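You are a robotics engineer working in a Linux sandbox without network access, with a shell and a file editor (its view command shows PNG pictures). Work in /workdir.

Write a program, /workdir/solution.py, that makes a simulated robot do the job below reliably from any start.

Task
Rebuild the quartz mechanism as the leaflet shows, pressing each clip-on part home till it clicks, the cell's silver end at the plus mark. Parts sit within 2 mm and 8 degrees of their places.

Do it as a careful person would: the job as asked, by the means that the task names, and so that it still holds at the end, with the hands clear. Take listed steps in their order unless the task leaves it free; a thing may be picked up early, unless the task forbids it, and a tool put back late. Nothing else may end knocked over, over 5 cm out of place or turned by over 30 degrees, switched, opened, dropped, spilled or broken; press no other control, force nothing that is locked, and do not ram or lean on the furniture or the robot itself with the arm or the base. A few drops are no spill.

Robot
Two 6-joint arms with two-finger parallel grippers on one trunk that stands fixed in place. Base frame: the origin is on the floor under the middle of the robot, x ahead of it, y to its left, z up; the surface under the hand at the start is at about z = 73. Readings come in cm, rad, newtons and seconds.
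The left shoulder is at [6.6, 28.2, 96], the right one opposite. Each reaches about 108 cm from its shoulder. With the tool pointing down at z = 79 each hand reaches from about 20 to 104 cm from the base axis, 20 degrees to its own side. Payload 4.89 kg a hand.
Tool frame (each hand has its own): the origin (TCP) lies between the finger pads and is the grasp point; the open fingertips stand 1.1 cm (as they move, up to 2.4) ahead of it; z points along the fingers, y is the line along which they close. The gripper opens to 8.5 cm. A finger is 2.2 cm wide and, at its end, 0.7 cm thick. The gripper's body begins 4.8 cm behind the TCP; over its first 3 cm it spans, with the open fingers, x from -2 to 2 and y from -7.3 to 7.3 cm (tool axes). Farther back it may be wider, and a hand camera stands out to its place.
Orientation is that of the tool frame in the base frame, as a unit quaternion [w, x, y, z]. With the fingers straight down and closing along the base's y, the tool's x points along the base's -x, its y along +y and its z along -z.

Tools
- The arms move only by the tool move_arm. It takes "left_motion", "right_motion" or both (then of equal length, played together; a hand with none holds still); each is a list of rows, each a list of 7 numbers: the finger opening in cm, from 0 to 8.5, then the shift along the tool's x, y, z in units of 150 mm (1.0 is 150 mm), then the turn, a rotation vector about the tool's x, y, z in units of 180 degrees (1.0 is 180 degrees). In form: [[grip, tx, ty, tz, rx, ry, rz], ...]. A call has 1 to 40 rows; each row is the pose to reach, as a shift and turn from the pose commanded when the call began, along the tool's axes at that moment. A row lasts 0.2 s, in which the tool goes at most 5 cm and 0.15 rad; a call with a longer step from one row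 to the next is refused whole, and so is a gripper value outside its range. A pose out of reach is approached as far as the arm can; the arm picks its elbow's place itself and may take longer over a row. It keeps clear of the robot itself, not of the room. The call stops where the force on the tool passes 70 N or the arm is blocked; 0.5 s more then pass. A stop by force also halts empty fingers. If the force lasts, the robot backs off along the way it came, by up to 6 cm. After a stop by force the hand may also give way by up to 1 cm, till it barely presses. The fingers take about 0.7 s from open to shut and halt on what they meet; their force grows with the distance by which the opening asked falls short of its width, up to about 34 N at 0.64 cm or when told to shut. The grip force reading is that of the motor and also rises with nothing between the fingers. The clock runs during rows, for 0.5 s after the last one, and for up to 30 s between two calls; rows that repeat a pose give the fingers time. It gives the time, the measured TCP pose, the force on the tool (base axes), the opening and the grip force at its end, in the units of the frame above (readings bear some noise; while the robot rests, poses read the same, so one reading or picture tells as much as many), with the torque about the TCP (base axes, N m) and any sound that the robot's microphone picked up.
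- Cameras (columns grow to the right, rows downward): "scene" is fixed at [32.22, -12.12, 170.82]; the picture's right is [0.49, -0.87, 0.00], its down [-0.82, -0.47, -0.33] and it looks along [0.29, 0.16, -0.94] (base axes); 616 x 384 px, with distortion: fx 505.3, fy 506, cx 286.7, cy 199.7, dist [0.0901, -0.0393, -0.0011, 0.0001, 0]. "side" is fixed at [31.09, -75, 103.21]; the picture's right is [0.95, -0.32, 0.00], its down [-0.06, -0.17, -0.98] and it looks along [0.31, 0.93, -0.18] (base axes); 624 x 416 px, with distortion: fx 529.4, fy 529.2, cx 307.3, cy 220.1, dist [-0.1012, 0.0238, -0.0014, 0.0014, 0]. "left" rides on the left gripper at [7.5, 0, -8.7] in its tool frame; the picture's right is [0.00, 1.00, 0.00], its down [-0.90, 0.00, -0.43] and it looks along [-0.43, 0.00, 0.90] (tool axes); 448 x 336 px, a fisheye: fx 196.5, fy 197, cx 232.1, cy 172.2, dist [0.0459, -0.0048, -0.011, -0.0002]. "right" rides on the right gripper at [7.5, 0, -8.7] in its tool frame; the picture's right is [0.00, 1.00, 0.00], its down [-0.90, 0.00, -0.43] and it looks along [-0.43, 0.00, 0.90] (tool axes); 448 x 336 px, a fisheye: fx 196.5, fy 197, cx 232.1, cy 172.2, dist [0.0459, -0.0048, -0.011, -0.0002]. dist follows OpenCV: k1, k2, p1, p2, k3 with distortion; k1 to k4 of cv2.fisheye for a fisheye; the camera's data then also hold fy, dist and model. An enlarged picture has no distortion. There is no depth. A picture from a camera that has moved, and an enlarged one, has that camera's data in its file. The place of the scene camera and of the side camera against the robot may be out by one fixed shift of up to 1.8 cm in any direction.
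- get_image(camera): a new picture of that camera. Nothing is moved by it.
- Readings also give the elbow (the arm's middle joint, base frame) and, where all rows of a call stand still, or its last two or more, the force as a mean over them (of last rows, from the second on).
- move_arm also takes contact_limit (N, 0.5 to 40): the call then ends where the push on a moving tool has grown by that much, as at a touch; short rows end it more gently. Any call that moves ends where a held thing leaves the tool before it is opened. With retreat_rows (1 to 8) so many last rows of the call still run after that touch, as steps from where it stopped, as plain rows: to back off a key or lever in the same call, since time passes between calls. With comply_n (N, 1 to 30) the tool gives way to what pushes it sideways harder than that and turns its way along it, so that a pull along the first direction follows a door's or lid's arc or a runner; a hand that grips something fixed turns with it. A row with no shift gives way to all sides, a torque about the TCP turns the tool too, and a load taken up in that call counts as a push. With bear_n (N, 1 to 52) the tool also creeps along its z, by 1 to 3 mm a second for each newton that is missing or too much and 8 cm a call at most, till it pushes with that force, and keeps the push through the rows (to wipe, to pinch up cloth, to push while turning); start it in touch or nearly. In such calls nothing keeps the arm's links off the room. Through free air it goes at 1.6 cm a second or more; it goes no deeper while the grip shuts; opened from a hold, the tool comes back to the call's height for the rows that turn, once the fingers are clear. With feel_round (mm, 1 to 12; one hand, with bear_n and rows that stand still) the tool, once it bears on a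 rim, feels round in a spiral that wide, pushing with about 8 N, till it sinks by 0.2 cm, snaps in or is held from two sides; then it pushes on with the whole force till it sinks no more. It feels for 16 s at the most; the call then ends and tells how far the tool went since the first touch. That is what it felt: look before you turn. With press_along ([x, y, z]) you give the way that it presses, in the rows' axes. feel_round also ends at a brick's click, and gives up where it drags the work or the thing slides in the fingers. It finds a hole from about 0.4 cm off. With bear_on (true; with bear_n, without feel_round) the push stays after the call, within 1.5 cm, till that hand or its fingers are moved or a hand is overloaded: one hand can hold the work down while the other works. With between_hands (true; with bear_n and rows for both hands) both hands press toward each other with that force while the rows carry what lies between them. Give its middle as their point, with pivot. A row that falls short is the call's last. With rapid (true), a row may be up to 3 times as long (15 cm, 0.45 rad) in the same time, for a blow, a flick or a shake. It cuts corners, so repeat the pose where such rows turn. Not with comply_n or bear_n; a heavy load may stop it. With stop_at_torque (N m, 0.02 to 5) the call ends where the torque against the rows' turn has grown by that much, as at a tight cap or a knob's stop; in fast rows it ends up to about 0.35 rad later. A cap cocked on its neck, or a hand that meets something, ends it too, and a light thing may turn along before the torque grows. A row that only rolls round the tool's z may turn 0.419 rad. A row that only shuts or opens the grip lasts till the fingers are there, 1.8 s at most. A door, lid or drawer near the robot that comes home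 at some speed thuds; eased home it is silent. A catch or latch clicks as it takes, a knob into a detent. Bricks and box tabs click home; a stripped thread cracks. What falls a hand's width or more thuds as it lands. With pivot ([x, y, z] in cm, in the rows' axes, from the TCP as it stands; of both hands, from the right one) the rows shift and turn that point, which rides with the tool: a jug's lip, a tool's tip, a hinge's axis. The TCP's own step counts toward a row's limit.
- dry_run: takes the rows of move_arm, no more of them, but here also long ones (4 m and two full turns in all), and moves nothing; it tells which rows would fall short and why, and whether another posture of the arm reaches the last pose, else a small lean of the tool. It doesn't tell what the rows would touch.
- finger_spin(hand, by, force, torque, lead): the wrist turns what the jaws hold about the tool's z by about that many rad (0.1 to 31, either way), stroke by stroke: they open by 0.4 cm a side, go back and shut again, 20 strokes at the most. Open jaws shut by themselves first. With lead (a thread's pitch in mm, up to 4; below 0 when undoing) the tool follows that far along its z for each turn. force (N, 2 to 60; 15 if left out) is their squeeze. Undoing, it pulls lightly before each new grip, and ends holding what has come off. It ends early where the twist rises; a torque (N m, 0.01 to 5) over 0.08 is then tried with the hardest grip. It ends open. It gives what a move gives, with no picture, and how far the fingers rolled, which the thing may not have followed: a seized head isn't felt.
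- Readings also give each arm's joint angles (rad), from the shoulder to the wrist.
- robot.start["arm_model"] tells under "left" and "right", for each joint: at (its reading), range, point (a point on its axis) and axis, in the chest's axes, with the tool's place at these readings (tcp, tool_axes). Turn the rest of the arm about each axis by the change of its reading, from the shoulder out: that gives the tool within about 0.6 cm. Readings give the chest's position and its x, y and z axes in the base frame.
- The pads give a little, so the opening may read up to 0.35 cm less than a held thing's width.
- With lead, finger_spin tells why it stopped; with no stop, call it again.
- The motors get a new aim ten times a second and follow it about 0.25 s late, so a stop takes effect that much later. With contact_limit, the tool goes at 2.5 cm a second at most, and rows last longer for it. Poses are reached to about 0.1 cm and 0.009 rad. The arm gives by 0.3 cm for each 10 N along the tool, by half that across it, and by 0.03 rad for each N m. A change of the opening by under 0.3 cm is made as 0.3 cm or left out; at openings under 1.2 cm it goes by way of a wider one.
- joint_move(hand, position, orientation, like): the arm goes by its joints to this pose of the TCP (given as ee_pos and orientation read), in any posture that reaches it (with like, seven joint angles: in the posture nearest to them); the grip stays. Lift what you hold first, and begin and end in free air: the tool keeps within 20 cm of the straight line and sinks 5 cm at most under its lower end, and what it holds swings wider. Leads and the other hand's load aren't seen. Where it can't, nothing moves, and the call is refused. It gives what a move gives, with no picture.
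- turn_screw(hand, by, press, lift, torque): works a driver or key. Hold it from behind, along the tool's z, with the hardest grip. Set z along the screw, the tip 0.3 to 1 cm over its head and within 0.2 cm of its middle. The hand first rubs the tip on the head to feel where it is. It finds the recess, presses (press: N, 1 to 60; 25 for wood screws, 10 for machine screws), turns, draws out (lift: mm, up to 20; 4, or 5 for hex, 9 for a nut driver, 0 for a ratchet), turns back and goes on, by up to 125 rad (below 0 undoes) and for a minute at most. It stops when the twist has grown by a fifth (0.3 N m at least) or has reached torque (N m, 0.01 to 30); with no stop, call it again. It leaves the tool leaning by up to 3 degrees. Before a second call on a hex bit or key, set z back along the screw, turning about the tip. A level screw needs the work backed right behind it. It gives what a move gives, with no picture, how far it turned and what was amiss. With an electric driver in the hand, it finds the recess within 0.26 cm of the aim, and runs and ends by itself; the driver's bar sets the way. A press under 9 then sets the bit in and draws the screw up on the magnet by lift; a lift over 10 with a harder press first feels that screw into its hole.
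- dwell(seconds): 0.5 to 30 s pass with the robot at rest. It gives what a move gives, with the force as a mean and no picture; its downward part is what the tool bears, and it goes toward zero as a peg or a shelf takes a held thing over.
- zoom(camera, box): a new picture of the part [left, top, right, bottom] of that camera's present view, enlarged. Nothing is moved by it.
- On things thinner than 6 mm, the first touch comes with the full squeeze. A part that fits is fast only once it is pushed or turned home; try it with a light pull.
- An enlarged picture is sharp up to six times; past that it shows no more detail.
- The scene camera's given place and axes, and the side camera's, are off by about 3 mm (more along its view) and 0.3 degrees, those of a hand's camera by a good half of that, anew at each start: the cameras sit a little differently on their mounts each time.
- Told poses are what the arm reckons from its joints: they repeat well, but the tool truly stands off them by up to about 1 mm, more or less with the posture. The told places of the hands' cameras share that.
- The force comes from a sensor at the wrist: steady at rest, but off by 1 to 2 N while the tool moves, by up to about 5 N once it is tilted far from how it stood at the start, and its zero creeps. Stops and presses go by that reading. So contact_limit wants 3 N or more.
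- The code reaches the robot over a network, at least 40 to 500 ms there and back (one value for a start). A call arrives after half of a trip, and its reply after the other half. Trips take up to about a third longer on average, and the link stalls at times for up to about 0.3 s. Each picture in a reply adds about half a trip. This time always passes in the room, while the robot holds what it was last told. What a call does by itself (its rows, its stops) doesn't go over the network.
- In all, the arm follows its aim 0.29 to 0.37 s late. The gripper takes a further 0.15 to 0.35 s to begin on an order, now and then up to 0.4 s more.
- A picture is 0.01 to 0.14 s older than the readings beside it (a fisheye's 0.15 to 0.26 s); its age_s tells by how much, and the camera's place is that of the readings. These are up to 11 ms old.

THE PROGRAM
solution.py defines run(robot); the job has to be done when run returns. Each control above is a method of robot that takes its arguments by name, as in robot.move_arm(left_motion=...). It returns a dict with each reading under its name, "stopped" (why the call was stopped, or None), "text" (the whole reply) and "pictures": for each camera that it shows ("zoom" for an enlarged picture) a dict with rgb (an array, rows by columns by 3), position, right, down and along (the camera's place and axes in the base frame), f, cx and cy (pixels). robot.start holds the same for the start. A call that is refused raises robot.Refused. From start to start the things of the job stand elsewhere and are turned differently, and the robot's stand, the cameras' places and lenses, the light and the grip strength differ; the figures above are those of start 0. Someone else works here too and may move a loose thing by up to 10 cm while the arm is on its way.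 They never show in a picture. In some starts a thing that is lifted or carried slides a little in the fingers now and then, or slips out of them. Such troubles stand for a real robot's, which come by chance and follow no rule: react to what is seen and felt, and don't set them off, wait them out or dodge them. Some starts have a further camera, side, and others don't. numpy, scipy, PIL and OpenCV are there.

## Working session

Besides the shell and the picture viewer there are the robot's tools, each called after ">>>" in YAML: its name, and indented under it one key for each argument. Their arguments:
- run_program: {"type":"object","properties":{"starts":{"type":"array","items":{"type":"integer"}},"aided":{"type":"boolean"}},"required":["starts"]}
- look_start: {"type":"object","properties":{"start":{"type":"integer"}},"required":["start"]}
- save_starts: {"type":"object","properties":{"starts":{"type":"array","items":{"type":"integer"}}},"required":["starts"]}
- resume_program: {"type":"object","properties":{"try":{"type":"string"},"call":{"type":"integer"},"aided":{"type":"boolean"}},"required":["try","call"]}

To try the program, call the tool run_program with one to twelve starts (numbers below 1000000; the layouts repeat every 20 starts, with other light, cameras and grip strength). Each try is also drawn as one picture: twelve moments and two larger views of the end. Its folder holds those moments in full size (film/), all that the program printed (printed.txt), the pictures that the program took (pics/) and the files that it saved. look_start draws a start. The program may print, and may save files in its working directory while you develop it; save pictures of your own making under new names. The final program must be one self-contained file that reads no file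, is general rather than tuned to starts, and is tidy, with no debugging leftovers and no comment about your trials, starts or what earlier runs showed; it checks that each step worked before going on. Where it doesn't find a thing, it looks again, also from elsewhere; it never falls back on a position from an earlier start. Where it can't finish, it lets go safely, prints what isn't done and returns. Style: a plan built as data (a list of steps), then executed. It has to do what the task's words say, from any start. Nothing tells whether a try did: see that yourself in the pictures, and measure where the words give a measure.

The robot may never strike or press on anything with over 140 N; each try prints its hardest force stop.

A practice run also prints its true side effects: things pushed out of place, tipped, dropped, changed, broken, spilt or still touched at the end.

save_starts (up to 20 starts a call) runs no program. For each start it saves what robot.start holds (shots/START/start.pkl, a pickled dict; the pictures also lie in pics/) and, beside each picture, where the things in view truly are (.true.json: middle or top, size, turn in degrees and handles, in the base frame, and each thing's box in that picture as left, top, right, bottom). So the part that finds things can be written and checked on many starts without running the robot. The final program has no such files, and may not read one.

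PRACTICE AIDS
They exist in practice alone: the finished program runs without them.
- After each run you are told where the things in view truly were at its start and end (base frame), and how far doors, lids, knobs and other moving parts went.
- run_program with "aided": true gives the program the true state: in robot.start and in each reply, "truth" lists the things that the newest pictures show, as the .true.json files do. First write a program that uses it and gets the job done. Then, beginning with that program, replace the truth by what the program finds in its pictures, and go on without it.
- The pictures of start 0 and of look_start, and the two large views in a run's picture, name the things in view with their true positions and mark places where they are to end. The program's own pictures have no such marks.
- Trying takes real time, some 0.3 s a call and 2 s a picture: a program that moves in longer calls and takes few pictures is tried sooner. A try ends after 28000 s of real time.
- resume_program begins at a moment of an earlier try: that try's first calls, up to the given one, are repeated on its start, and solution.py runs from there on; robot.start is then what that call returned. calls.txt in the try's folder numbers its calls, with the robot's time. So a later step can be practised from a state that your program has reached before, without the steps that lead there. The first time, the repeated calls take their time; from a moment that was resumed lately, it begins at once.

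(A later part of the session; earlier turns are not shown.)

```bash
cd /workdir && cat src/head.py src/a_geometry.py src/b_models.py
```

```text
"""Rebuilds the quartz mechanism, part by part, in the order of its leaflet.

The hand cameras find the parts by colour, then measure them by fitting edge models: where each
lies, how it sits in the fingers and where its seat is. The last millimetres go by feel.
"""

import re
from collections import Counter, namedtuple
from itertools import product

import cv2
import numpy as np
from numpy.linalg import inv, norm
from scipy.spatial import ConvexHull, KDTree
from scipy.spatial.transform import Rotation
# ---------------------------------------------------------------- geometry

UP = np.array([0, 0, 1.0])


def pose(x=0.0, y=0.0, z=0.0, yaw=0.0):
    """A 4 x 4 pose: a turn about z, then a shift."""
    c, s = np.cos(yaw), np.sin(yaw)
    return np.array([[c, -s, 0, x], [s, c, 0, y], [0, 0, 1, z], [0, 0, 0, 1.0]])


def twist(shift=(0, 0, 0), turn=(0, 0, 0)):
    """A pose from a shift and a rotation vector."""
    T = np.eye(4)
    T[:3, :3] = Rotation.from_rotvec(turn).as_matrix()
    T[:3, 3] = shift
    return T


def untwist(T):
    """The shift and the rotation vector of a pose, as six numbers."""
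    return np.concatenate([T[:3, 3], Rotation.from_matrix(T[:3, :3]).as_rotvec()])


def carry(T, points):
    return np.asarray(points, float) @ T[:3, :3].T + T[:3, 3]


def about(point, turn):
    """A turn about a point."""
    return twist(point, turn) @ twist(-np.asarray(point, float))


def plumbed(T, axis, point):
    """The pose, turned about a point so that an axis points straight up."""
    return about(point, unit(np.cross(axis, UP)) * np.arccos(np.clip(axis[2], -1, 1))) @ T


def above(T, height):
    return pose(z=max(height - T[2, 3], 0)) @ T


def yaw_of(T):
    return np.arctan2(T[1, 0], T[0, 0])


def wrap(angle, period=2 * np.pi):
    return (angle + period / 2) % period - period / 2


def unit(v):
    return v / (np.linalg.norm(v, axis=-1, keepdims=True) + 1e-12)


def cross2(a, b):
    return a[..., 0] * b[..., 1] - a[..., 1] * b[..., 0]


def lattice(*spans, step):
    """Points that fill a box, given as the two ends along each axis."""
    lines = [np.linspace(a, b, 1 + int(np.ceil((b - a) / step))) for a, b in spans]
    return np.stack(np.meshgrid(*lines), axis=-1).reshape(-1, len(spans))


def line_edge(a, b, step):
    """Points and tangents along a straight edge, its ends left out."""
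    a, b = np.asarray(a, float), np.asarray(b, float)
    n = max(1, int(np.linalg.norm(b - a) / step + 0.3))
    along = (np.arange(n)[:, None] + 0.7) / (n + 0.4)
    return np.hstack([a + along * (b - a), np.tile(unit(b - a), (n, 1))])


def ring_edge(x, y, r, z, step):
    """Points and tangents round a level circle."""
    a = np.linspace(0, 2 * np.pi, max(8, int(2 * np.pi * r / step + 0.3)), endpoint=False)
    c, s = np.cos(a), np.sin(a)
    return np.column_stack([x + r * c, y + r * s, z + 0 * a, -s, c, 0 * a])


def within_layer(points, eye, z0, z1):
    """The ends, in plan, of each line of sight's stretch between two heights."""
    way = eye - points
    rise = np.where(np.abs(way[:, 2]) < 1e-9, 1e-9, way[:, 2])
    t = np.sort([(z0 - points[:, 2]) / rise, (z1 - points[:, 2]) / rise], axis=0).clip(0, 1)
    a, b = (points[:, :2] + k[:, None] * way[:, :2] for k in t)
    return a, b, t[1] > t[0]


SKIN = 0.012


class Prism:
    """An upright prism. Its outline runs anticlockwise; holes are (x, y, r)."""

    def __init__(self, outline, z0, z1, holes=(), foot=True):
        self.outline, self.z0, self.z1 = np.array(outline, float), z0, z1
        self.holes, self.foot = holes, foot
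        self.sides = np.roll(self.outline, -1, axis=0) - self.outline
        inward = unit(self.sides)[:, ::-1] * [-1, 1]
        self.core = self.outline + SKIN * (inward + np.roll(inward, 1, axis=0))

    def edges(self, eye, step):
        face = self.z1 if eye[2] > self.z0 else self.z0
        found = [ring_edge(x, y, r, face, step) for x, y, r in self.holes]
        for a, side in zip(self.outline, self.sides):
            for z in (self.z0, self.z1) if self.foot and self.z1 > self.z0 else (face,):
                found.append(line_edge([*a, z], [*(a + side), z], step))
            if self.z1 - self.z0 > 0.35:
                found.append(line_edge([*a, self.z0], [*a, self.z1], step))
        return np.vstack(found)

    def crest(self, step):
        return np.vstack([np.linspace([*a, self.z1], [*(a + side), self.z1], 2 + int(norm(side) / step))
                          for a, side in zip(self.outline, self.sides)])

    def face(self, step):
        points = lattice(*zip(self.outline.min(axis=0), self.outline.max(axis=0)), (self.z1, self.z1), step=step)
        return points[self.covers(points) & (self.z1 > self.z0)]

    def covers(self, plan):
        """Which of these points in plan lie inside the outline."""
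        p, q = self.core, np.roll(self.core, -1, axis=0)
        x, y = plan[:, :1], plan[:, 1:2]
        at = p[:, 0] + (y - p[:, 1]) * (q[:, 0] - p[:, 0]) / (q[:, 1] - p[:, 1] + 1e-12)
        return (((p[:, 1] > y) != (q[:, 1] > y)) & (x < at)).sum(axis=1) % 2 == 1

    def hides(self, points, eye):
        if self.z1 <= self.z0:
            return np.zeros(len(points), bool)
        a, b, met = within_layer(points, eye, self.z0 + SKIN, self.z1 - SKIN)
        met &= (np.maximum(a, b) > self.core.min(axis=0)).all(axis=1)
        met &= (np.minimum(a, b) < self.core.max(axis=0)).all(axis=1)
        a, b = a[met, None], b[met, None]
        p, q = self.core, np.roll(self.core, -1, axis=0)
        crossed = ((cross2(b - a, p - a) * cross2(b - a, q - a) < 0)
                   & (cross2(q - p, a - p) * cross2(q - p, b - p) < 0))
        met[met] = crossed.any(axis=1) | self.covers(a[:, 0])
        return met


def box(x0, x1, y0, y1, z0, z1, **more):
    return Prism([(x0, y0), (x1, y0), (x1, y1), (x0, y1)], z0, z1, **more)


class Post:
    """An upright cylinder, or a cone if its top has another radius; rims: which are seen."""

    def __init__(self, x, y, r, z0, z1, top=None, bore=None, rims=(0, 1)):
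        self.at, self.r, self.z0, self.z1 = np.array([x, y], float), r, z0, z1
        self.top, self.bore, self.rims = top or r, bore, rims

    def edges(self, eye, step):
        ends = [(self.r, self.z0), (self.top, self.z1)]
        found = [ring_edge(*self.at, *ends[k], step) for k in self.rims]
        if self.bore:
            found.append(ring_edge(*self.at, self.bore, self.z1, step))
        way = eye[:2] - self.at
        r_at_eye = self.r + (self.top - self.r) * (eye[2] - self.z0) / (self.z1 - self.z0)
        if np.hypot(*way) > 1.2 * abs(r_at_eye):
            for sign in (-1, 1):
                a = np.arctan2(way[1], way[0]) + sign * np.arccos(r_at_eye / np.hypot(*way))
                out = np.array([np.cos(a), np.sin(a)])
                found.append(line_edge(*([*(self.at + r * out), z] for r, z in ends), step))
        return np.vstack(found or [np.zeros((0, 6))])

    def crest(self, step):
        return np.vstack([ring_edge(*self.at, self.r + (self.top - self.r) * share,
                                    self.z0 + (self.z1 - self.z0) * share, step)[:, :3]
                          for share in np.linspace(0, 1, 2 + int((self.z1 - self.z0) / 0.5))])

    def face(self, step):
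        points = lattice((-self.top, self.top), (-self.top, self.top), (0, 0), step=step)
        return points[norm(points, axis=1) < self.top] + (*self.at, self.z1)

    def hides(self, points, eye):
        a, b, met = within_layer(points, eye, self.z0 + SKIN, self.z1 - SKIN)
        t = (((self.at - a) * (b - a)).sum(axis=1) / (((b - a) ** 2).sum(axis=1) + 1e-12)).clip(0, 1)
        gap = np.linalg.norm(a + t[:, None] * (b - a) - self.at, axis=1)
        return met & (gap < min(self.r, self.top) - SKIN)


class Turned:
    """A solid in a pose of its own."""

    def __init__(self, solid, T):
        self.solid, self.T = solid, T

    def edges(self, eye, step):
        found = self.solid.edges(carry(inv(self.T), eye), step)
        return np.hstack([carry(self.T, found[:, :3]), found[:, 3:] @ self.T[:3, :3].T])

    def crest(self, step):
        return carry(self.T, self.solid.crest(step))

    def face(self, step):
        return carry(self.T, self.solid.face(step))

    def hides(self, points, eye):
        return self.solid.hides(carry(inv(self.T), points), carry(inv(self.T), eye))


class Lines:
    """Straight edges that hide nothing."""

    def __init__(self, ends):
        self.ends = ends

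    def edges(self, eye, step):
        return np.vstack([line_edge(a, b, step) for a, b in self.ends])

    def hides(self, points, eye):
        return np.zeros(len(points), bool)


def hidden(points, eye, things):
    """Which points the things, given as (solids, pose), hide from the eye."""
    out = np.zeros(len(points), bool)
    for solids, T in things:
        back = inv(T)
        local, local_eye = carry(back, points), carry(back, eye)
        for solid in solids:
            out |= solid.hides(local, local_eye)
    return out
# ---------------------------------------------------------------- shapes, in cm
# The housing's frame: x to the plus mark, y to the cell, z up from its floor.

def peg(x, y, r, z0, z1, tip=0.05):
    return [Post(x, y, r, z0, z1 - 0.21, rims=(0,)), Post(x, y, r, z1 - 0.21, z1, top=tip, rims=(1,))]


def socket(x0, x1, y0, y1, wall_x, wall_y, z0=0.0, z1=0.485):
    return [box(x0 - wall_x, x1 + wall_x, y0 - wall_y, y1 + wall_y, z0, z1), box(x0, x1, y0, y1, z1, z1)]


ARBORS = {"rotor": (-2.7, -2.5, 0.0), "white gear": (-1.7, -1.309, 0.294),
          "yellow gear": (-0.269, -2.309, 0.514), "blue gear": (0.992, -1.248, 0.735),
          "red gear": (2.302, -2.558, 0.956), "green gear": (2.9, -0.337, 0.956)}
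PILLARS = [(-2.0, -4.0), (4.0, -4.0), (-0.3, -0.1)]
FLOOR_HEIGHT = 1.47
RIM = 0.39


def housing_shape():
    arm, bar = 0.357, 0.07
    plus = np.array([(arm, -bar), (arm, bar), (bar, bar)])
    plus = np.vstack([plus @ pose(yaw=k * np.pi / 2)[:2, :2].T for k in range(4)])
    shape = [box(-5.04, 5.04, -4.752, 4.836, RIM, RIM), box(-4.813, 4.813, -4.525, 4.609, RIM, RIM),
             box(-4.813, 4.813, 0.95, 1.106, 0, 0.4), box(-1.39, 1.39, 4.836, 5.867, 0, 0),
             Prism(plus + (3.897, 3.428), 0, 0), box(-4.242, -3.58, 3.469, 3.787, 0, 0)]
    shape += socket(-2.653, 1.253, 0.534, 0.789, 0.19, 0.166)
    for name, (x, y, z) in ARBORS.items():
        shape += peg(x, y, 0.122, z, 3.4 if name == "green gear" else 1.8, 0.04)
        shape += [Post(x, y, 0.28, 0, z)] if z else []
    for x, y in PILLARS:
        shape += [Post(x, y, 0.3, 0, 1.935)] + peg(x, y, 0.147, 1.935, 2.365)
    shape += peg(-3.9, -3.0, 0.149, 0, 0.814) + peg(-3.9, 0.05, 0.149, 0, 0.814)
    for side in (-1, 1):
        shape += peg(side * 4.63, -4.33, 0.197, 0, 1.1, 0.08) + peg(side * 4.63, 0.73, 0.197, 0, 1.1, 0.08)
        shape += peg(side * 0.8, 5.397, 0.175, 0, 0.604)
        shape += socket(*sorted((side * 2.583, side * 2.801)), 2.709, 3.993, 0.185, 0.202)
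        clip = sorted((side * 1.514, side * 1.888))
        shape += [box(*clip, 2.314, 2.576, 0, 1.245), box(*clip, 4.126, 4.389, 0, 1.245),
                  box(*clip, 2.576, 4.126, 0, 0.49)]
    return shape


def gear_shape(teeth, tip, height):
    angles = (np.arange(teeth)[:, None] + [-0.44, -0.17, 0.17, 0.44]) * 2 * np.pi / teeth
    outline = np.dstack([np.cos(angles), np.sin(angles)]) * (tip - np.array([[0.11], [0], [0], [0.11]]))
    return [Prism(outline.reshape(-1, 2), 0, 0.135, foot=False),
            Post(0, 0, 0.28, 0.4 if height > 1 else 0.15, height, bore=0.14, rims=(1,))]


BRIDGE = [(-2.4, -4.4), (-1.6, -4.4), (-0.8, -3), (2, -3.3), (3.6, -4.4), (4.4, -4.4), (4.4, -3.6),
          (0.2, 0.3), (-0.8, 0.3), (-2.2, -0.9), (-3.2, -2.2), (-3.2, -2.9)]
BRIDGE_MIDDLE = np.array([0.0, -2.05])
COVER_HOLE = np.array([2.89, 1.46])


def bridge_shape():
    holes = [(*(at - BRIDGE_MIDDLE), 0.2) for at in np.array(PILLARS)]
    bumps = [Post(*(at[:2] - BRIDGE_MIDDLE), 0.24, 0.266, 0.296, rims=(1,))
             for at in np.array(list(ARBORS.values())[:5])]
    return [Prism(BRIDGE - BRIDGE_MIDDLE, 0, 0.266, holes)] + bumps


HOUSING = housing_shape()
SHAPES = {
    "stator plate": [Prism([(-0.476, -1.906), (1.939, -1.906), (1.939, -0.148), (0.482, -0.148),
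                            (0.482, 1.94), (-0.476, 1.94)], 0, 0.145,
                           [(0, -1.525, 0.211), (0, 1.525, 0.211), (1.2, -1.025, 0.554)])],
    "rotor": [Post(0, 0, 0.453, 0, 0.184), Post(0, 0, 0.38, 0.184, 0.5, rims=()),
              Post(0, 0, 0.28, 0.5, 1.85, bore=0.14, rims=(1,))],
    "copper coil": [box(-0.486, 0.486, -1.917, 1.917, 0, 0.148, holes=[(0, -1.525, 0.2), (0, 1.525, 0.2)]),
                    box(-0.5, 0.5, 1.047, 1.138, 0.148, 1.248), box(-0.5, 0.5, -1.138, -1.047, 0.148, 1.248)],
    "circuit card": [box(-1.9, 1.9, -0.083, 0.083, 0, 1.85)],
    "white gear": gear_shape(40, 1.26, 1.57),
    "yellow gear": gear_shape(46, 1.465, 1.36),
    "blue gear": gear_shape(43, 1.36, 1.14),
    "red gear": gear_shape(49, 1.56, 0.91),
    "green gear": gear_shape(26, 0.86, 0.92),
    "bridge plate": bridge_shape(),
    "silver contact": [box(-0.064, 0.064, -0.6, 0.6, 0.18, 1.8)],
    "gold contact": [box(-0.064, 0.064, -0.6, 0.6, 0.18, 1.8)],
    "smoky cover": [box(-5.03, 5.03, -2.925, 2.925, 0, 2.05, holes=[(*COVER_HOLE, 0.3)])],
    "hanger plate": [Prism([(-1.5, -0.5), (1.5, -0.5), (1.5, 1.4), (0.7, 2.5), (-0.7, 2.5), (-1.5, 1.4)],
                           0, 0.135, [(-0.8, 0, 0.224), (0.8, 0, 0.224), (0, 1.5, 0.425)])],
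    "setting wheel": [Post(0, 0, 0.75, 0, 1.03), Post(0, 0, 0.75, 1.03, 1.13, top=0.65, rims=(1,))],
    "red cell": [Turned(post, twist((0, 0, 0.72), (0, np.pi / 2, 0))) for post in (
        Post(0, 0, 0.72, -2.42, 1.364), Post(0, 0, 0.72, 1.364, 2.42, rims=(1,)), Post(0, 0, 0.266, 2.42, 2.525))],
}

CONTACT_FOOT = [box(-0.064, 0.064, -0.6, 0.6, 0.18, 1.36)]
DOME = Post(0, 1.23, 0.35, 0.064, 0.16, top=0.08, rims=(0,))


def ring(x, y, r, z):
    return Post(x, y, r, z - 0.001, z, rims=(1,))


def toothless(wheel, hub):
    r = norm(wheel.outline, axis=1).mean()
    return [Post(0, 0, r, 0, 0.135), ring(0, 0, r - 0.155, 0.137), ring(0, 0, 0.17, 0), hub,
            Post(0, 0, 0.38 if hub.z0 > 0.2 else 0.28, 0.135, hub.z0, rims=())]


def slot_plate(half, face, height, marks, yaw=0.0):
    """A plate that stands on its tapered foot, with marks on one face."""
    foot = Prism([(0.1 - half, 0), (half - 0.1, 0), (half, 0.18), (-half, 0.18)], -0.02, 0.02, foot=False)
    return [Turned(solid, pose(yaw=yaw) @ twist(turn=(np.pi / 2, 0, 0)))
            for solid in (box(-half, half, 0.18, height, -face, face), foot, *marks)]


# The parts as they look from any side.
ALL_ROUND = {
    **SHAPES,
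    **{name: toothless(*shape) for name, shape in SHAPES.items() if "gear" in name},
    **{name: SHAPES[name] + [ring(0, 0, 0.17, 0)] for name in ("rotor", "setting wheel")},
    "copper coil": SHAPES["copper coil"] + [
        Turned(Post(0, 0, 0.47, -1.04, 1.04, rims=()), twist((0, 0, 0.7), (np.pi / 2, 0, 0)))],
    "circuit card": slot_plate(1.9, 0.083, 1.9, [
        Post(0.4, 1.15, 0.35, 0.083, 0.25, top=0.22, rims=(0,)),
        *(box(x, x + 0.3, 0.2, 0.7, 0.085, 0.085) for x in (-1.55, -1.05, 0.85, 1.35)),
        Turned(Post(0, 0, 0.13, -1.62, -0.8), twist((0, 1.35, 0.16), (0, np.pi / 2, 0)))]),
    "silver contact": slot_plate(0.6, 0.064, 1.8, [DOME], np.pi / 2),
    "gold contact": slot_plate(0.6, 0.064, 1.8, [DOME], -np.pi / 2),
}

# The boards hold these parts ready, on pegs or leaning in slots. Their frames lie on the table.
BOARDS = {
    "parts board": {"stator plate": (1.54, 5.47, 1.86), "copper coil": (-7.86, -0.94, 1.86),
                    "bridge plate": (-6.05, 5.01, 1.86), "hanger plate": (7.34, 4.15, 1.86),
                    "circuit card": (-2.71, -0.97, 1.0), "gold contact": (2.92, -1.0, 1.0),
                    "silver contact": (7.16, -1.0, 1.0)},
    "gear board": {"blue gear": (-5.5, 2.84, 1.86), "red gear": (5.5, 2.84, 1.86),
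                   "green gear": (0.0, -2.75, 1.86)},
}
SLOTS = {"circuit card": socket(-1.99, 1.99, -0.15, 0.15, 0.39, 0.38, 0, 0.65),
         "gold contact": socket(-0.135, 0.135, -0.665, 0.665, 0.395, 0.4, 0, 0.65),
         "silver contact": socket(-0.135, 0.135, -0.665, 0.665, 0.395, 0.4, 0, 0.65)}
JIG = [box(-7.2, 7.2, -5.35, 5.35, -FLOOR_HEIGHT, -0.9), box(-5.04, 5.04, -4.75, 4.84, -0.9, 0),
       *(box(x, x + 1.7, y, y + 1.7, -0.9, 0.1) for x in (-5.55, 3.85) for y in (-5.3, 3.6))]
SHAPES.update({
    "housing": HOUSING + JIG,
    "leaflet": [box(-21, 21, 0.58 * z, 0.58 * z + 1, z - 1, z) for z in np.arange(1, 28, 1.5)],
    "parts board": [box(-9.9, 9.9, -8.53, 8.53, 0, 1)]
    + [Post(x, y, 0.2, 1, 2.2) for x in (-6.35, -2.75) for y in (-5.0, -6.9)]
    + [box(*block, 1, 1.86) for block in (
        (-8.0, -3.35, 3.5, 6.1), (1.15, 1.92, 3.55, 6.5), (1.92, 2.65, 3.45, 4.62), (6.45, 8.25, 3.85, 6.05),
        (-8.17, -7.56, -2.45, 0.55), (-5.09, -0.33, -1.5, -0.44), (2.39, 3.45, -2.07, 0.07), (6.63, 7.69, -2.07, 0.07))],
    "gear board": [box(-8.1, 8.1, -5.48, 5.48, 0, 1)]
    + [Post(x, y, 0.28, 1, 2.7) for x in (-5.5, 0, 5.5) for y in (2.84, -2.75)],
})

# The hand's frame is the tool's, turned upright: z up, x toward the camera.
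UPRIGHT = np.diag([1.0, -1, -1, 1])
PAD_HALF, PAD_THICK, PAD_LONG = 1.1, 0.662, 3.705


def tip_depth(gap):
    """How far below the hand's origin the fingers end; they swing on links."""
    return np.sqrt(5.715 ** 2 - (gap / 2 - 0.575) ** 2) - 3.236


def finger_shape(gap):
    z, shape = -tip_depth(gap), []
    for side in (-1, 1):
        pad, back, link = (sorted(side * (gap / 2 + np.array(span)))
                           for span in ((-0.03, 0.72), (0.7, 1.35), (0.4, 2.2)))
        shape += [box(-PAD_HALF, PAD_HALF, *pad, z, z + PAD_LONG), box(-0.8, 0.8, *back, z + 0.6, z + PAD_LONG),
                  box(-1.4, 1.4, *link, z + PAD_LONG, z + 8)]
    return shape


def pad_lines(gap):
    """The edges of the pads that their hand's camera sees."""
    x, tip, ends = PAD_HALF, -tip_depth(gap), []
    low, end, top = tip + 0.65, tip + 0.315, tip + PAD_LONG
    for face, seam, back in np.outer((-1, 1), gap / 2 + np.array([0, 0.158, PAD_THICK])):
        ends += [((x, face, top), (x, back, top)), ((x, seam, low), (x, seam, top)),
                 ((x, back, low), (x, back, top)), ((-x, face, top), (-x, seam, top)),
                 ((x, face, top), (-x, face, top)), ((-x, face, low + 0.4), (-x, face, top)),
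                 ((x, face, end), (x, back, end))]
    return [Lines(ends)]


def cloud(shape, T, step=0.12):
    """Points along the upper edges of a shape."""
    return carry(T, np.vstack([solid.crest(step) for solid in shape]))


def surface(shape, T, step):
    """Points on the upper edges and faces of a shape."""
    return np.vstack([cloud(shape, T, min(step, 0.12)), *(carry(T, solid.face(step)) for solid in shape)])


def hand_blocks(shut, opened):
    """The room that a hand takes while its fingers move: (back, front, near, far, low, high) for each side."""
    tip = -tip_depth(shut)
    return [(-PAD_HALF, PAD_HALF, shut / 2, opened / 2 + 0.72, tip, tip + 3.2),
            (-0.8, 0.8, shut / 2, opened / 2 + 1.35, tip + 0.6, tip + 3.2),
            (-1.6, 1.6, -1, opened / 2 + 2.4, tip + 3.2, 4), (-2, 2, -1, 7.3, 4, 8), (-4, 4, -1, 4.5, 7.5, 18),
            (-6.5, 11, -1, 2, 7, 13), (-6.5, 6.5, -1, 6.5, 18, 24)]


def clearance(points, hand, shut, opened):
    """The room that points leave to a hand that comes along its axis and moves its fingers."""
    x, y, z = carry(inv(hand), points).T
    y, room = np.abs(y), np.inf
    for back, front, near, far, low, _ in hand_blocks(shut, opened):
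        beyond = np.array([back - x, x - front, near - y, y - far, low - z])
        room = np.minimum(room, norm(beyond.clip(0), axis=0) + beyond.max(axis=0).clip(None, 0))
    return np.min(room, initial=np.inf)


def radius_of(name):
    return norm(cloud(SHAPES[name], np.eye(4))[:, :2], axis=1).max()


EDGES = {name: np.vstack([cloud(shape, np.eye(4)), *(solid.edges(30 * UP + 20, 0.1)[:, :3] for solid in shape)])
         for name, shape in ALL_ROUND.items()}


def cloud_of(name, T):
    return carry(T, EDGES[name])


def ball_of(name):
    """The middle of a part, and how far it reaches from there."""
    middle = (EDGES[name].min(axis=0) + EDGES[name].max(axis=0)) / 2
    return middle, norm(EDGES[name] - middle, axis=1).max()
```

```bash
cd /workdir && cat src/c_fitting.py src/d_hand.py src/e_parts.py
```

```text
# ---------------------------------------------------------------- fitting shapes to pictures

Fit = namedtuple("Fit", "pose support")
BINS = 8


class View:
    """A picture without distortion, and where its camera stood."""

    def __init__(self, picture, camera, shades=()):
        self.rgb, self.camera, self.shades = picture["rgb"], camera, list(shades)
        self.finger_row, self.maps, self.up = np.inf, {}, UP
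        self.f, self.centre = picture["f"], np.array([picture["cx"], picture["cy"]])
        self.eye, self.size = camera[:3, 3], np.array(self.rgb.shape[1::-1])
        self.smooth = cv2.GaussianBlur(self.rgb.astype(np.float32), (0, 0), 0.7)

    def project(self, points):
        seen = carry(inv(self.camera), points)
        return self.f * seen[..., :2] / seen[..., 2:] + self.centre

    def shrunk(self, scale):
        rgb = cv2.resize(self.rgb, None, fx=scale, fy=scale, interpolation=cv2.INTER_AREA)
        cx, cy = (self.centre + 0.5) * scale - 0.5
        return View({"rgb": rgb, "f": self.f * scale, "cx": cx, "cy": cy}, self.camera, self.shades)

    def on_level(self, pixels, point):
        """Where the lines of sight through these pixels meet the level plane through a point."""
        flat = (np.asarray(pixels, float) - self.centre) / self.f
        way = np.concatenate([flat, np.ones_like(flat[..., :1])], axis=-1) @ self.camera[:3, :3].T
        return self.eye + way * ((point - self.eye) @ self.up) / (way @ self.up)[..., None]

    def inside(self, pixels, margin=0):
        return ((pixels > margin) & (pixels < self.size - 1 - margin)).all(axis=-1)

    def sample(self, pixels):
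        return cv2.remap(self.smooth, pixels.astype(np.float32), None, cv2.INTER_CUBIC,
                         borderMode=cv2.BORDER_REPLICATE)

    def outline(self, shape, T, shades=(), spacing=5.0):
        """The shape's edges that this view sees, as points and tangents in the shape's frame."""
        step = spacing * max(norm(self.eye - T[:3, 3]), 8) / self.f
        edges = np.vstack([solid.edges(carry(inv(T), self.eye), step) for solid in shape])
        edges = edges[self.inside(self.project(carry(T, edges[:, :3])), 6)]
        return edges[~hidden(carry(T, edges[:, :3]), self.eye, [(shape, T), *shades, *self.shades])]

    def trace(self, edges, T):
        """Pixels and normals of edges in the picture."""
        pixels = self.project(carry(T, edges[:, :3]))
        ahead = self.project(carry(T, edges[:, :3] + 1e-3 * edges[:, 3:]))
        return pixels, unit(ahead - pixels)[:, ::-1] * [1, -1]

    def edge_offsets(self, pixels, normals, reach):
        """How far along each normal the picture has an edge, and how clear that is (0 to 1)."""
        steps = np.arange(-reach - 1, reach + 1.01, 0.5)
        across = pixels[:, None] + steps[None, :, None] * normals[:, None]
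        along = normals[:, None, ::-1] * [-1, 1]
        profile = sum(self.sample(across + k * along) for k in (-1.5, 0, 1.5)) / 3
        slope, steps = norm(profile[:, 2:] - profile[:, :-2], axis=2), steps[2:-2]
        left, middle, right = slope[:, :-2], slope[:, 1:-1], slope[:, 2:]
        peaks = middle * (middle >= left) * (middle > right) * np.exp(-(steps / reach) ** 2)
        best = np.arange(len(peaks)), peaks.argmax(axis=1)
        a, b, c = left[best], middle[best], right[best]
        clear = np.clip((b / (profile.mean(axis=(1, 2)) + 20) - 0.03) / 0.12, 0, 1) * (peaks[best] > 0)
        return np.where(clear > 0, steps[best[1]] + 0.25 * (a - c) / (a - 2 * b + c - 1e-6), 0), clear

    def edge_maps(self, slack):
        """For each direction, how clearly an edge runs so within slack pixels of each pixel."""
        dx, dy = (cv2.Sobel(self.smooth, -1, *order) / 8 for order in ((1, 0), (0, 1)))
        light = cv2.blur(self.smooth.mean(axis=2), (9, 9)) + 20
        angles = np.arange(BINS) * np.pi / BINS
        slopes = np.array([norm(np.cos(a) * dx + np.sin(a) * dy, axis=2) / light for a in angles])
        whole = slopes.max(axis=0) + 1e-6
        maps = (slopes / whole) ** 8 * whole ** 2 / (whole ** 2 + 0.05 ** 2)
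        disc = cv2.getStructuringElement(cv2.MORPH_ELLIPSE, (2 * slack + 1,) * 2)
        maps = [cv2.GaussianBlur(cv2.dilate(m.astype(np.float32), disc), (0, 0), 1.0) for m in maps]
        return [m - cv2.blur(m, (41, 41)) / 2 for m in maps]


def edge_scores(maps, pixels, normals, width, height):
    """How well these edges match the maps, for each shift to the right and down."""
    bins = np.round(np.arctan2(normals[:, 1], normals[:, 0]) * BINS / np.pi).astype(int) % BINS
    return sum(maps[k][v:v + height, u:u + width] for k, (u, v) in zip(bins, np.round(pixels).astype(int))) / len(bins)


def search(shape, poses, view, radius, shades=(), slack=1):
    """Each pose, shifted on its level by up to radius to where it matches best; the best first."""
    span = int(np.ceil(radius * view.f / norm(view.eye - poses[0][:3, 3])))
    if slack not in view.maps:
        view.maps[slack] = view.edge_maps(slack)
    maps = [np.pad(m, span) for m in view.maps[slack]]
    found = []
    for T in poses:
        edges = view.outline(shape, T, shades)
        if len(edges) < 8:
            found.append(Fit(T, -1.0))
            continue
        pixels, normals = view.trace(edges[::1 + len(edges) // 250], T)
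        score = edge_scores(maps, pixels, normals, 2 * span + 1, 2 * span + 1)
        shift = np.array(np.unravel_index(score.argmax(), score.shape))[::-1] - span
        middle = carry(T, edges[:, :3].mean(axis=0))
        moved = view.on_level(view.project(middle) + shift, middle) - middle
        found.append(Fit(twist(moved) @ T, float(score.max())))
    return sorted(found, key=lambda match: -match.support)


def apart(edges, eye, spacing):
    """Those edges that are not seen in the same place as another."""
    across = np.cross(edges[:, :3], unit(eye - edges[:, :3].mean(axis=0)))
    return edges[np.unique(np.round(across / spacing), axis=0, return_index=True)[1]]


def search_all_round(shape, middle, size, views, places, count):
    """The shape in so many chance turns, each with its middle at the place where all views match best."""
    pad, centre, outlines, found = 90, places.mean(axis=0), {}, []
    maps = [np.pad(view.edge_maps(1), ((0, 0), (pad, pad), (pad, pad))) for view in views]
    spots = [np.round(view.project(places).clip(-30, view.size + 30)).astype(int) + pad for view in views]
    windows = [(spot.min(axis=0), np.ptp(spot, axis=0) + 1, spot - spot.min(axis=0)) for spot in spots]
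    for turn in Rotation.random(count).as_rotvec():
        T, score = twist(centre, turn) @ twist(-middle), 0
        for view, edge_maps, (corner, extent, spot) in zip(views, maps, windows):
            eye = carry(inv(T), view.eye)
            side = tuple(np.round(6 * unit(eye - middle)))
            if side not in outlines:
                edges = np.vstack([solid.edges(eye, size / 12) for solid in shape])
                outlines[side] = apart(edges[~hidden(edges[:, :3], eye, [(shape, np.eye(4))])], eye, size / 6)
            pixels, normals = view.trace(outlines[side], T)
            scores = edge_scores(edge_maps, pixels - view.project(centre) + corner, normals, *extent)
            score = score + (scores[spot[:, 1], spot[:, 0]] - 0.25) * len(pixels)
        found.append(Fit(twist(places[score.argmax()] - centre) @ T, score.max()))
    return sorted(found, key=lambda match: -match.support)


def best_of(fits):
    return max(fits, key=lambda match: match.support)


def fit(shape, T, views, play, shades=(), reaches=(6, 4, 3, 2.5, 2, 2), prior=None, frame=None):
    """The pose at which the shape's edges lie on the pictures'.

    It may leave the prior pose by about play (three shifts, three turns), reckoned in the given
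    frame. The support is the share of the edges that the pictures bear out.
    """
    prior = T if prior is None else prior
    frame = prior if frame is None else frame
    local = inv(frame) @ prior
    state, stiffness = untwist(inv(frame) @ T @ inv(local)), np.maximum(play, 1e-5) ** -2.0
    for count, reach in enumerate(reaches):
        if count % 3 == 0:
            outlines = [(view, view.outline(shape, T, shades)) for view in views]
            outlines = [(view, edges) for view, edges in outlines if len(edges)]
        if not outlines:
            return Fit(T, 0.0)
        slopes, offsets, clear = [], [], []
        for view, edges in outlines:
            pixels, normals = view.trace(edges, T)
            seen = carry(inv(view.camera) @ T, edges[:, :3])
            pull = np.column_stack([normals, -(normals * seen[:, :2]).sum(axis=1) / seen[:, 2]])
            pull = view.f / seen[:, 2:] * pull @ view.camera[:3, :3].T @ frame[:3, :3]
            lever = carry(inv(frame) @ T, edges[:, :3]) - state[:3]
            slopes.append(np.hstack([pull, np.cross(lever, pull)]))
            for kept, more in zip((offsets, clear), view.edge_offsets(pixels, normals, reach)):
                kept.append(more)
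        slopes, offsets, clear = np.vstack(slopes), np.concatenate(offsets), np.concatenate(clear)
        change = np.zeros(6)
        for _ in range(4):
            weights = clear / (1 + ((offsets - slopes @ change) / (0.3 * reach)) ** 2) ** 2 / 4
            change = np.linalg.solve(slopes.T @ (slopes * weights[:, None]) + np.diag(stiffness),
                                     slopes.T @ (weights * offsets) - stiffness * state)
        state = state + change
        T = frame @ twist(state[:3], state[3:]) @ local
    borne_out = np.minimum(3 * clear, 1) * (np.abs(offsets - slopes @ change) < 0.9)
    return Fit(T, float(borne_out.mean()))
# ---------------------------------------------------------------- one arm and its camera

class Trouble(Exception):
    """A step that did not work out."""


def camera_pose(picture):
    axes = np.column_stack([picture["right"], picture["down"], picture["along"]])
    return twist(picture["position"], Rotation.from_matrix(axes).as_rotvec())


class Hand:
    """Poses are those of the upright hand frame: `at` as measured, `aim` as commanded."""

    def __init__(self, robot, side):
        self.robot, self.side, self.sign = robot, side, 1 if side == "left" else -1
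        self.grip, self.idle, self.clicked = 8.5, np.zeros(3), False
        self.read(robot.start)
        self.aim = self.at
        self.lens = robot.start["pictures"][side]
        self.mount = inv(self.at) @ camera_pose(self.lens)
        self.pivot = np.array(robot.start["arm_model"][side]["point"][0][:2])

    def read(self, reply):
        w, x, y, z = reply[self.side + "_orientation"]
        self.at = twist(reply[self.side + "_ee_pos"], Rotation.from_quat([x, y, z, w]).as_rotvec()) @ UPRIGHT
        self.gap = max(reply[self.side + "_finger_gap"], 0.0)
        self.force = np.array(reply.get(self.side + "_mean force", reply[self.side + "_contact_force"])) - self.idle

    def send(self, poses, **options):
        """One call through these poses. Tells why it was stopped, if it was."""
        steps = [untwist(UPRIGHT @ inv(self.aim) @ T @ UPRIGHT) for T in poses]
        rows = [[float(v) for v in (self.grip, *step[:3] / 15, *step[3:] / np.pi)] for step in steps]
        reply = self.robot.move_arm(**{self.side + "_motion": rows}, **options)
        self.read(reply)
        for sound in re.findall("snap|click|pop", "".join(re.findall("(?m)^heard.*", reply["text"].lower()))):
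            self.clicked = sound != "pop"
        self.aim = self.at if reply["stopped"] else poses[-1]
        return reply["stopped"]

    def twist_of(self, T):
        """The wrist's turn at a pose, from the middle of its range."""
        way = T[:2, 3] - self.pivot
        pan = np.arctan2(way[1], way[0]) + self.sign * np.arcsin(min(13.8 / norm(way), 1))
        return wrap(yaw_of(T) - pan - np.pi)

    def line(self, start, end, step=4.5):
        """Poses along a straight line; the wrist turns through the middle of its range."""
        turn = wrap(yaw_of(end) - yaw_of(start))
        if abs(turn) > 0.3 or norm(end[:3, 3] - start[:3, 3]) > 6:
            turn += 2 * np.pi * np.round((self.twist_of(end) - self.twist_of(start) - turn) / (2 * np.pi))
        shift = end[:3, 3] - start[:3, 3]
        lean = untwist(inv(start) @ pose(yaw=-turn) @ end)[3:]
        count = int(np.ceil(max(norm(shift) / step, (abs(turn) + norm(lean)) / 0.145, 1)))
        poses = []
        for share in np.arange(1, count + 1) / count:
            T = pose(yaw=share * turn) @ start @ twist(turn=share * lean)
            T[:3, 3] = start[:3, 3] + share * shift
            poses.append(T)
        return poses

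    def go(self, *stations, grip=None, step=4.5, rest=0):
        """Through free air by way of these poses. At a rest the readings are taken as the truth."""
        self.grip = self.grip if grip is None else grip
        poses = [self.aim]
        for T in stations:
            poses += self.line(poses[-1], T, step) if not np.allclose(T, poses[-1]) else []
        poses = (poses[1:] or poses) + poses[-1:] * rest
        while poses:
            turned = [norm(untwist(inv(self.aim) @ T)[3:]) > 2.8 for T in poses[:40]] + [True]
            batch, poses = poses[:turned.index(True)], poses[turned.index(True):]
            stopped = self.send(batch)
            if stopped or norm(self.at[:3, 3] - batch[-1][:3, 3]) > 0.8:
                self.aim = self.at
                raise Trouble(stopped or f"the {self.side} arm fell short")
        if rest:
            miss = untwist(inv(self.aim) @ self.at)
            trust = 1.0 if norm(miss[:3]) > 0.17 else 0.5
            self.aim = self.aim @ twist(trust * miss[:3], trust * miss[3:])
            self.idle, self.force = self.idle + self.force, np.zeros(3)

    def settle(self, T, within=0.08, **options):
        """To a pose in free air, once more if the arm comes to rest too far from it."""
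        for _ in range(3):
            self.go(T, rest=2, **options)
            if norm(self.at[:3, 3] - T[:3, 3]) <= within:
                return

    def lower(self, T, limit=4.0):
        """Slowly to a pose, or till it touches. Tells whether it did."""
        return self.send(self.line(self.aim, T, 0.45), contact_limit=limit)

    def rise(self, height, rest=0):
        """Straight up, slowly at first."""
        slowly = self.line(self.aim, pose(z=0.6) @ self.aim, 0.3)
        self.go(*slowly, pose(z=height) @ self.aim, step=2.0, rest=rest)

    def press(self, force):
        """Down in small steps till a click, or till the push reaches this force. Then it eases off."""
        start = self.at[2, 3]
        for _ in range(int(force / 5) + 3):
            if self.clicked or self.force[2] > force or self.at[2, 3] < start - 0.6:
                break
            if self.send([twist((*(0.012 * self.force[:2]), -0.25)) @ self.aim] * 3):
                break
        self.send(self.line(self.aim, twist(self.at[:3, 3] - self.aim[:3, 3] + (0, 0, 0.02)) @ self.aim) * 2)

    def fingers(self, grip):
        self.grip = grip
        self.send([self.aim] * 2)

    def let_go(self):
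        """Opens just enough to leave a thing where it is."""
        held = self.gap
        for more in (0.4, 0.7, 1.2):
            self.fingers(min(max(held + more, 0.25 + more), 8.5))
            if self.gap > held + 0.15:
                return
        raise Trouble(f"the {self.side} hand did not open")

    def holds(self, width):
        return self.grip == 0 and max(width - 0.36, 0.06) < self.gap < width + 0.16

    def pixels(self, points):
        """Where points in the base frame lie in the whole fisheye picture."""
        seen, k = carry(inv(self.at @ self.mount), points), self.lens["dist"]
        off = norm(seen[..., :2], axis=-1, keepdims=True) + 1e-9
        angle = np.arctan2(off, seen[..., 2:])
        bent = angle * np.polyval([*k[::-1], 1], angle ** 2)
        return seen[..., :2] / off * bent * (self.lens["f"], self.lens["fy"]) + (self.lens["cx"], self.lens["cy"])

    def look(self, point, radius):
        """An enlarged picture of what lies within radius of the point."""
        size = np.array(self.lens["rgb"].shape[1::-1])
        distance = norm(np.asarray(point) - (self.at @ self.mount)[:3, 3])
        half = np.clip(self.lens["f"] * np.arctan(radius / distance), 30, 110)
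        middle = np.clip(self.pixels(point), half, size - half)
        reply = self.robot.zoom(camera=self.side, box=[float(v) for v in (*middle - half, *middle + half)])
        view = View(reply["pictures"]["zoom"], self.at @ self.mount, [(finger_shape(self.gap), self.at)])
        view.finger_row = view.project(carry(self.at, (PAD_HALF + 0.1, 0, -0.1 - tip_depth(self.gap))))[1]
        return view

    def calibrate(self):
        """Finds the camera's true place on its mount from the pads it sees. Tells whether it did."""
        view = self.look(carry(self.at, (0, 0, -0.8)), 2.3)
        view.shades = []
        way = unit(self.at[:3, 3] - view.eye)
        starts = [twist(far * way) @ self.at for far in np.arange(-1.2, 1.3, 0.2)]
        fits = [fit(pad_lines(self.gap + error), start.pose, [view], [0.5] * 3 + [0.003] * 3,
                    reaches=(8, 6, 4, 3, 2, 2), prior=self.at)
                for start in search(pad_lines(self.gap), starts, view, 1.2, slack=2)[:2]
                for error in np.arange(-0.08, 0.085, 0.01)]
        enough = max(best_of(fits).support - 0.03, 0.85)
        offsets = [untwist(inv(self.at) @ found.pose) for found in fits if found.support > enough]
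        if offsets:
            self.mount = inv(twist(*np.mean(offsets, axis=0).reshape(2, 3))) @ self.mount
        return bool(offsets)
# ---------------------------------------------------------------- how each part is held and seated

def tips(x, y, z, heading, pitch=0.0, roll=0.0):
    """A place for the point between the fingertips; heading is the camera's side, in degrees."""
    return pose(x, y, z, np.radians(heading)) @ twist(turn=np.radians([roll, pitch, 0]))


def hand_at(fingertips, gap):
    return fingertips @ pose(z=tip_depth(gap))


# seat: its place in the housing. grip: the fingertips in its own frame. width: between the pads.
# entry: how far over its seat it first meets its pins or slot. teeth: how many a round part has.
# push: where shut fingers can press it. clips: whether it clicks home. drop: how far over its seat
# it is let go. hang: how it turns between the pads. backed: the housing has to be held against it.
Part = namedtuple("Part", "seat grip width entry teeth push clips drop hang backed",
                  defaults=(None, None, False, 0.03, np.eye(4), False))


def gear(name, heading, teeth, hub):
    x, y, z = ARBORS[name]
    return Part(pose(x, y, z), tips(0, 0, hub, heading), 0.56, (3.4 if name == "green gear" else 1.8) - z, teeth)


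def contact(side):
    return Part(pose(side * 2.692, 3.351), tips(0, 0.3, 1.36, -90), 0.128, 0.485, clips=True,
                push=tips(side * 0.33, 0, 1.8, -90), hang=about((0, 0, 1.55), (0, -side * 0.085, 0)))


PARTS = {
    "stator plate": Part(pose(-3.9, -1.475), tips(0, 1.2, 0.195, -90, 25), 0.96, 0.81, drop=0.62),
    "rotor": gear("rotor", -50, 0, 0.68),
    "copper coil": Part(pose(-3.9, -1.475, 0.145), tips(0, 0.6, 0.45, -90), 1.0, 0.67),
    "circuit card": Part(pose(-0.7, 0.661), tips(2.15, 0, 0.85, 180), 0.166, 0.485, clips=True,
                         push=tips(0, 0.4, 1.85, 180)),
    "white gear": gear("white gear", -128, 40, 0.55),
    "yellow gear": gear("yellow gear", -52, 46, 0.55),
    "blue gear": gear("blue gear", -58, 43, 0.52),
    "green gear": gear("green gear", -160, 26, 0.28),
    "red gear": gear("red gear", -60, 49, 0.28),
    "bridge plate": Part(pose(*BRIDGE_MIDDLE, 1.935), tips(0.6, -1.2, -0.4, -90), 7.6, 0.43, clips=True,
                         push=tips(0.4, -0.2, 0.296, -90)),
    "silver contact": contact(-1),
    "gold contact": contact(1),
    "smoky cover": Part(pose(0, -1.8, RIM), tips(0, 0, 0.7, 0), 5.88, 0.71, clips=True, push=tips(0, 0, 2.1, -90)),
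    "hanger plate": Part(pose(0, 5.397), tips(0, 0.8, -0.55, -90), 3.0, 0.6, clips=True, backed=True,
                         push=tips(0, 1.05, 0.135, -90)),
    "setting wheel": Part(pose(2.9, -0.337, 2.62), tips(0, 0, 0.2, -90), 1.5, 0.78, teeth=0, clips=True,
                          push=tips(0, 0, 1.13, -90)),
    "red cell": Part(pose(0, 3.351, 0.6), tips(0, 0, 0.2, 0), 1.44, 0.9, clips=True, push=tips(0, 0, 1.44, -90)),
}
LOOSE = ["red cell", "yellow gear", "white gear", "setting wheel", "rotor", "smoky cover"]


def phases(name, T):
    """The pose, turned through the ways in which a gear's teeth may stand."""
    teeth = PARTS[name].teeth
    return [T @ pose(yaw=2 * np.pi * k / 5 / teeth) for k in range(5)] if teeth else [T]
```

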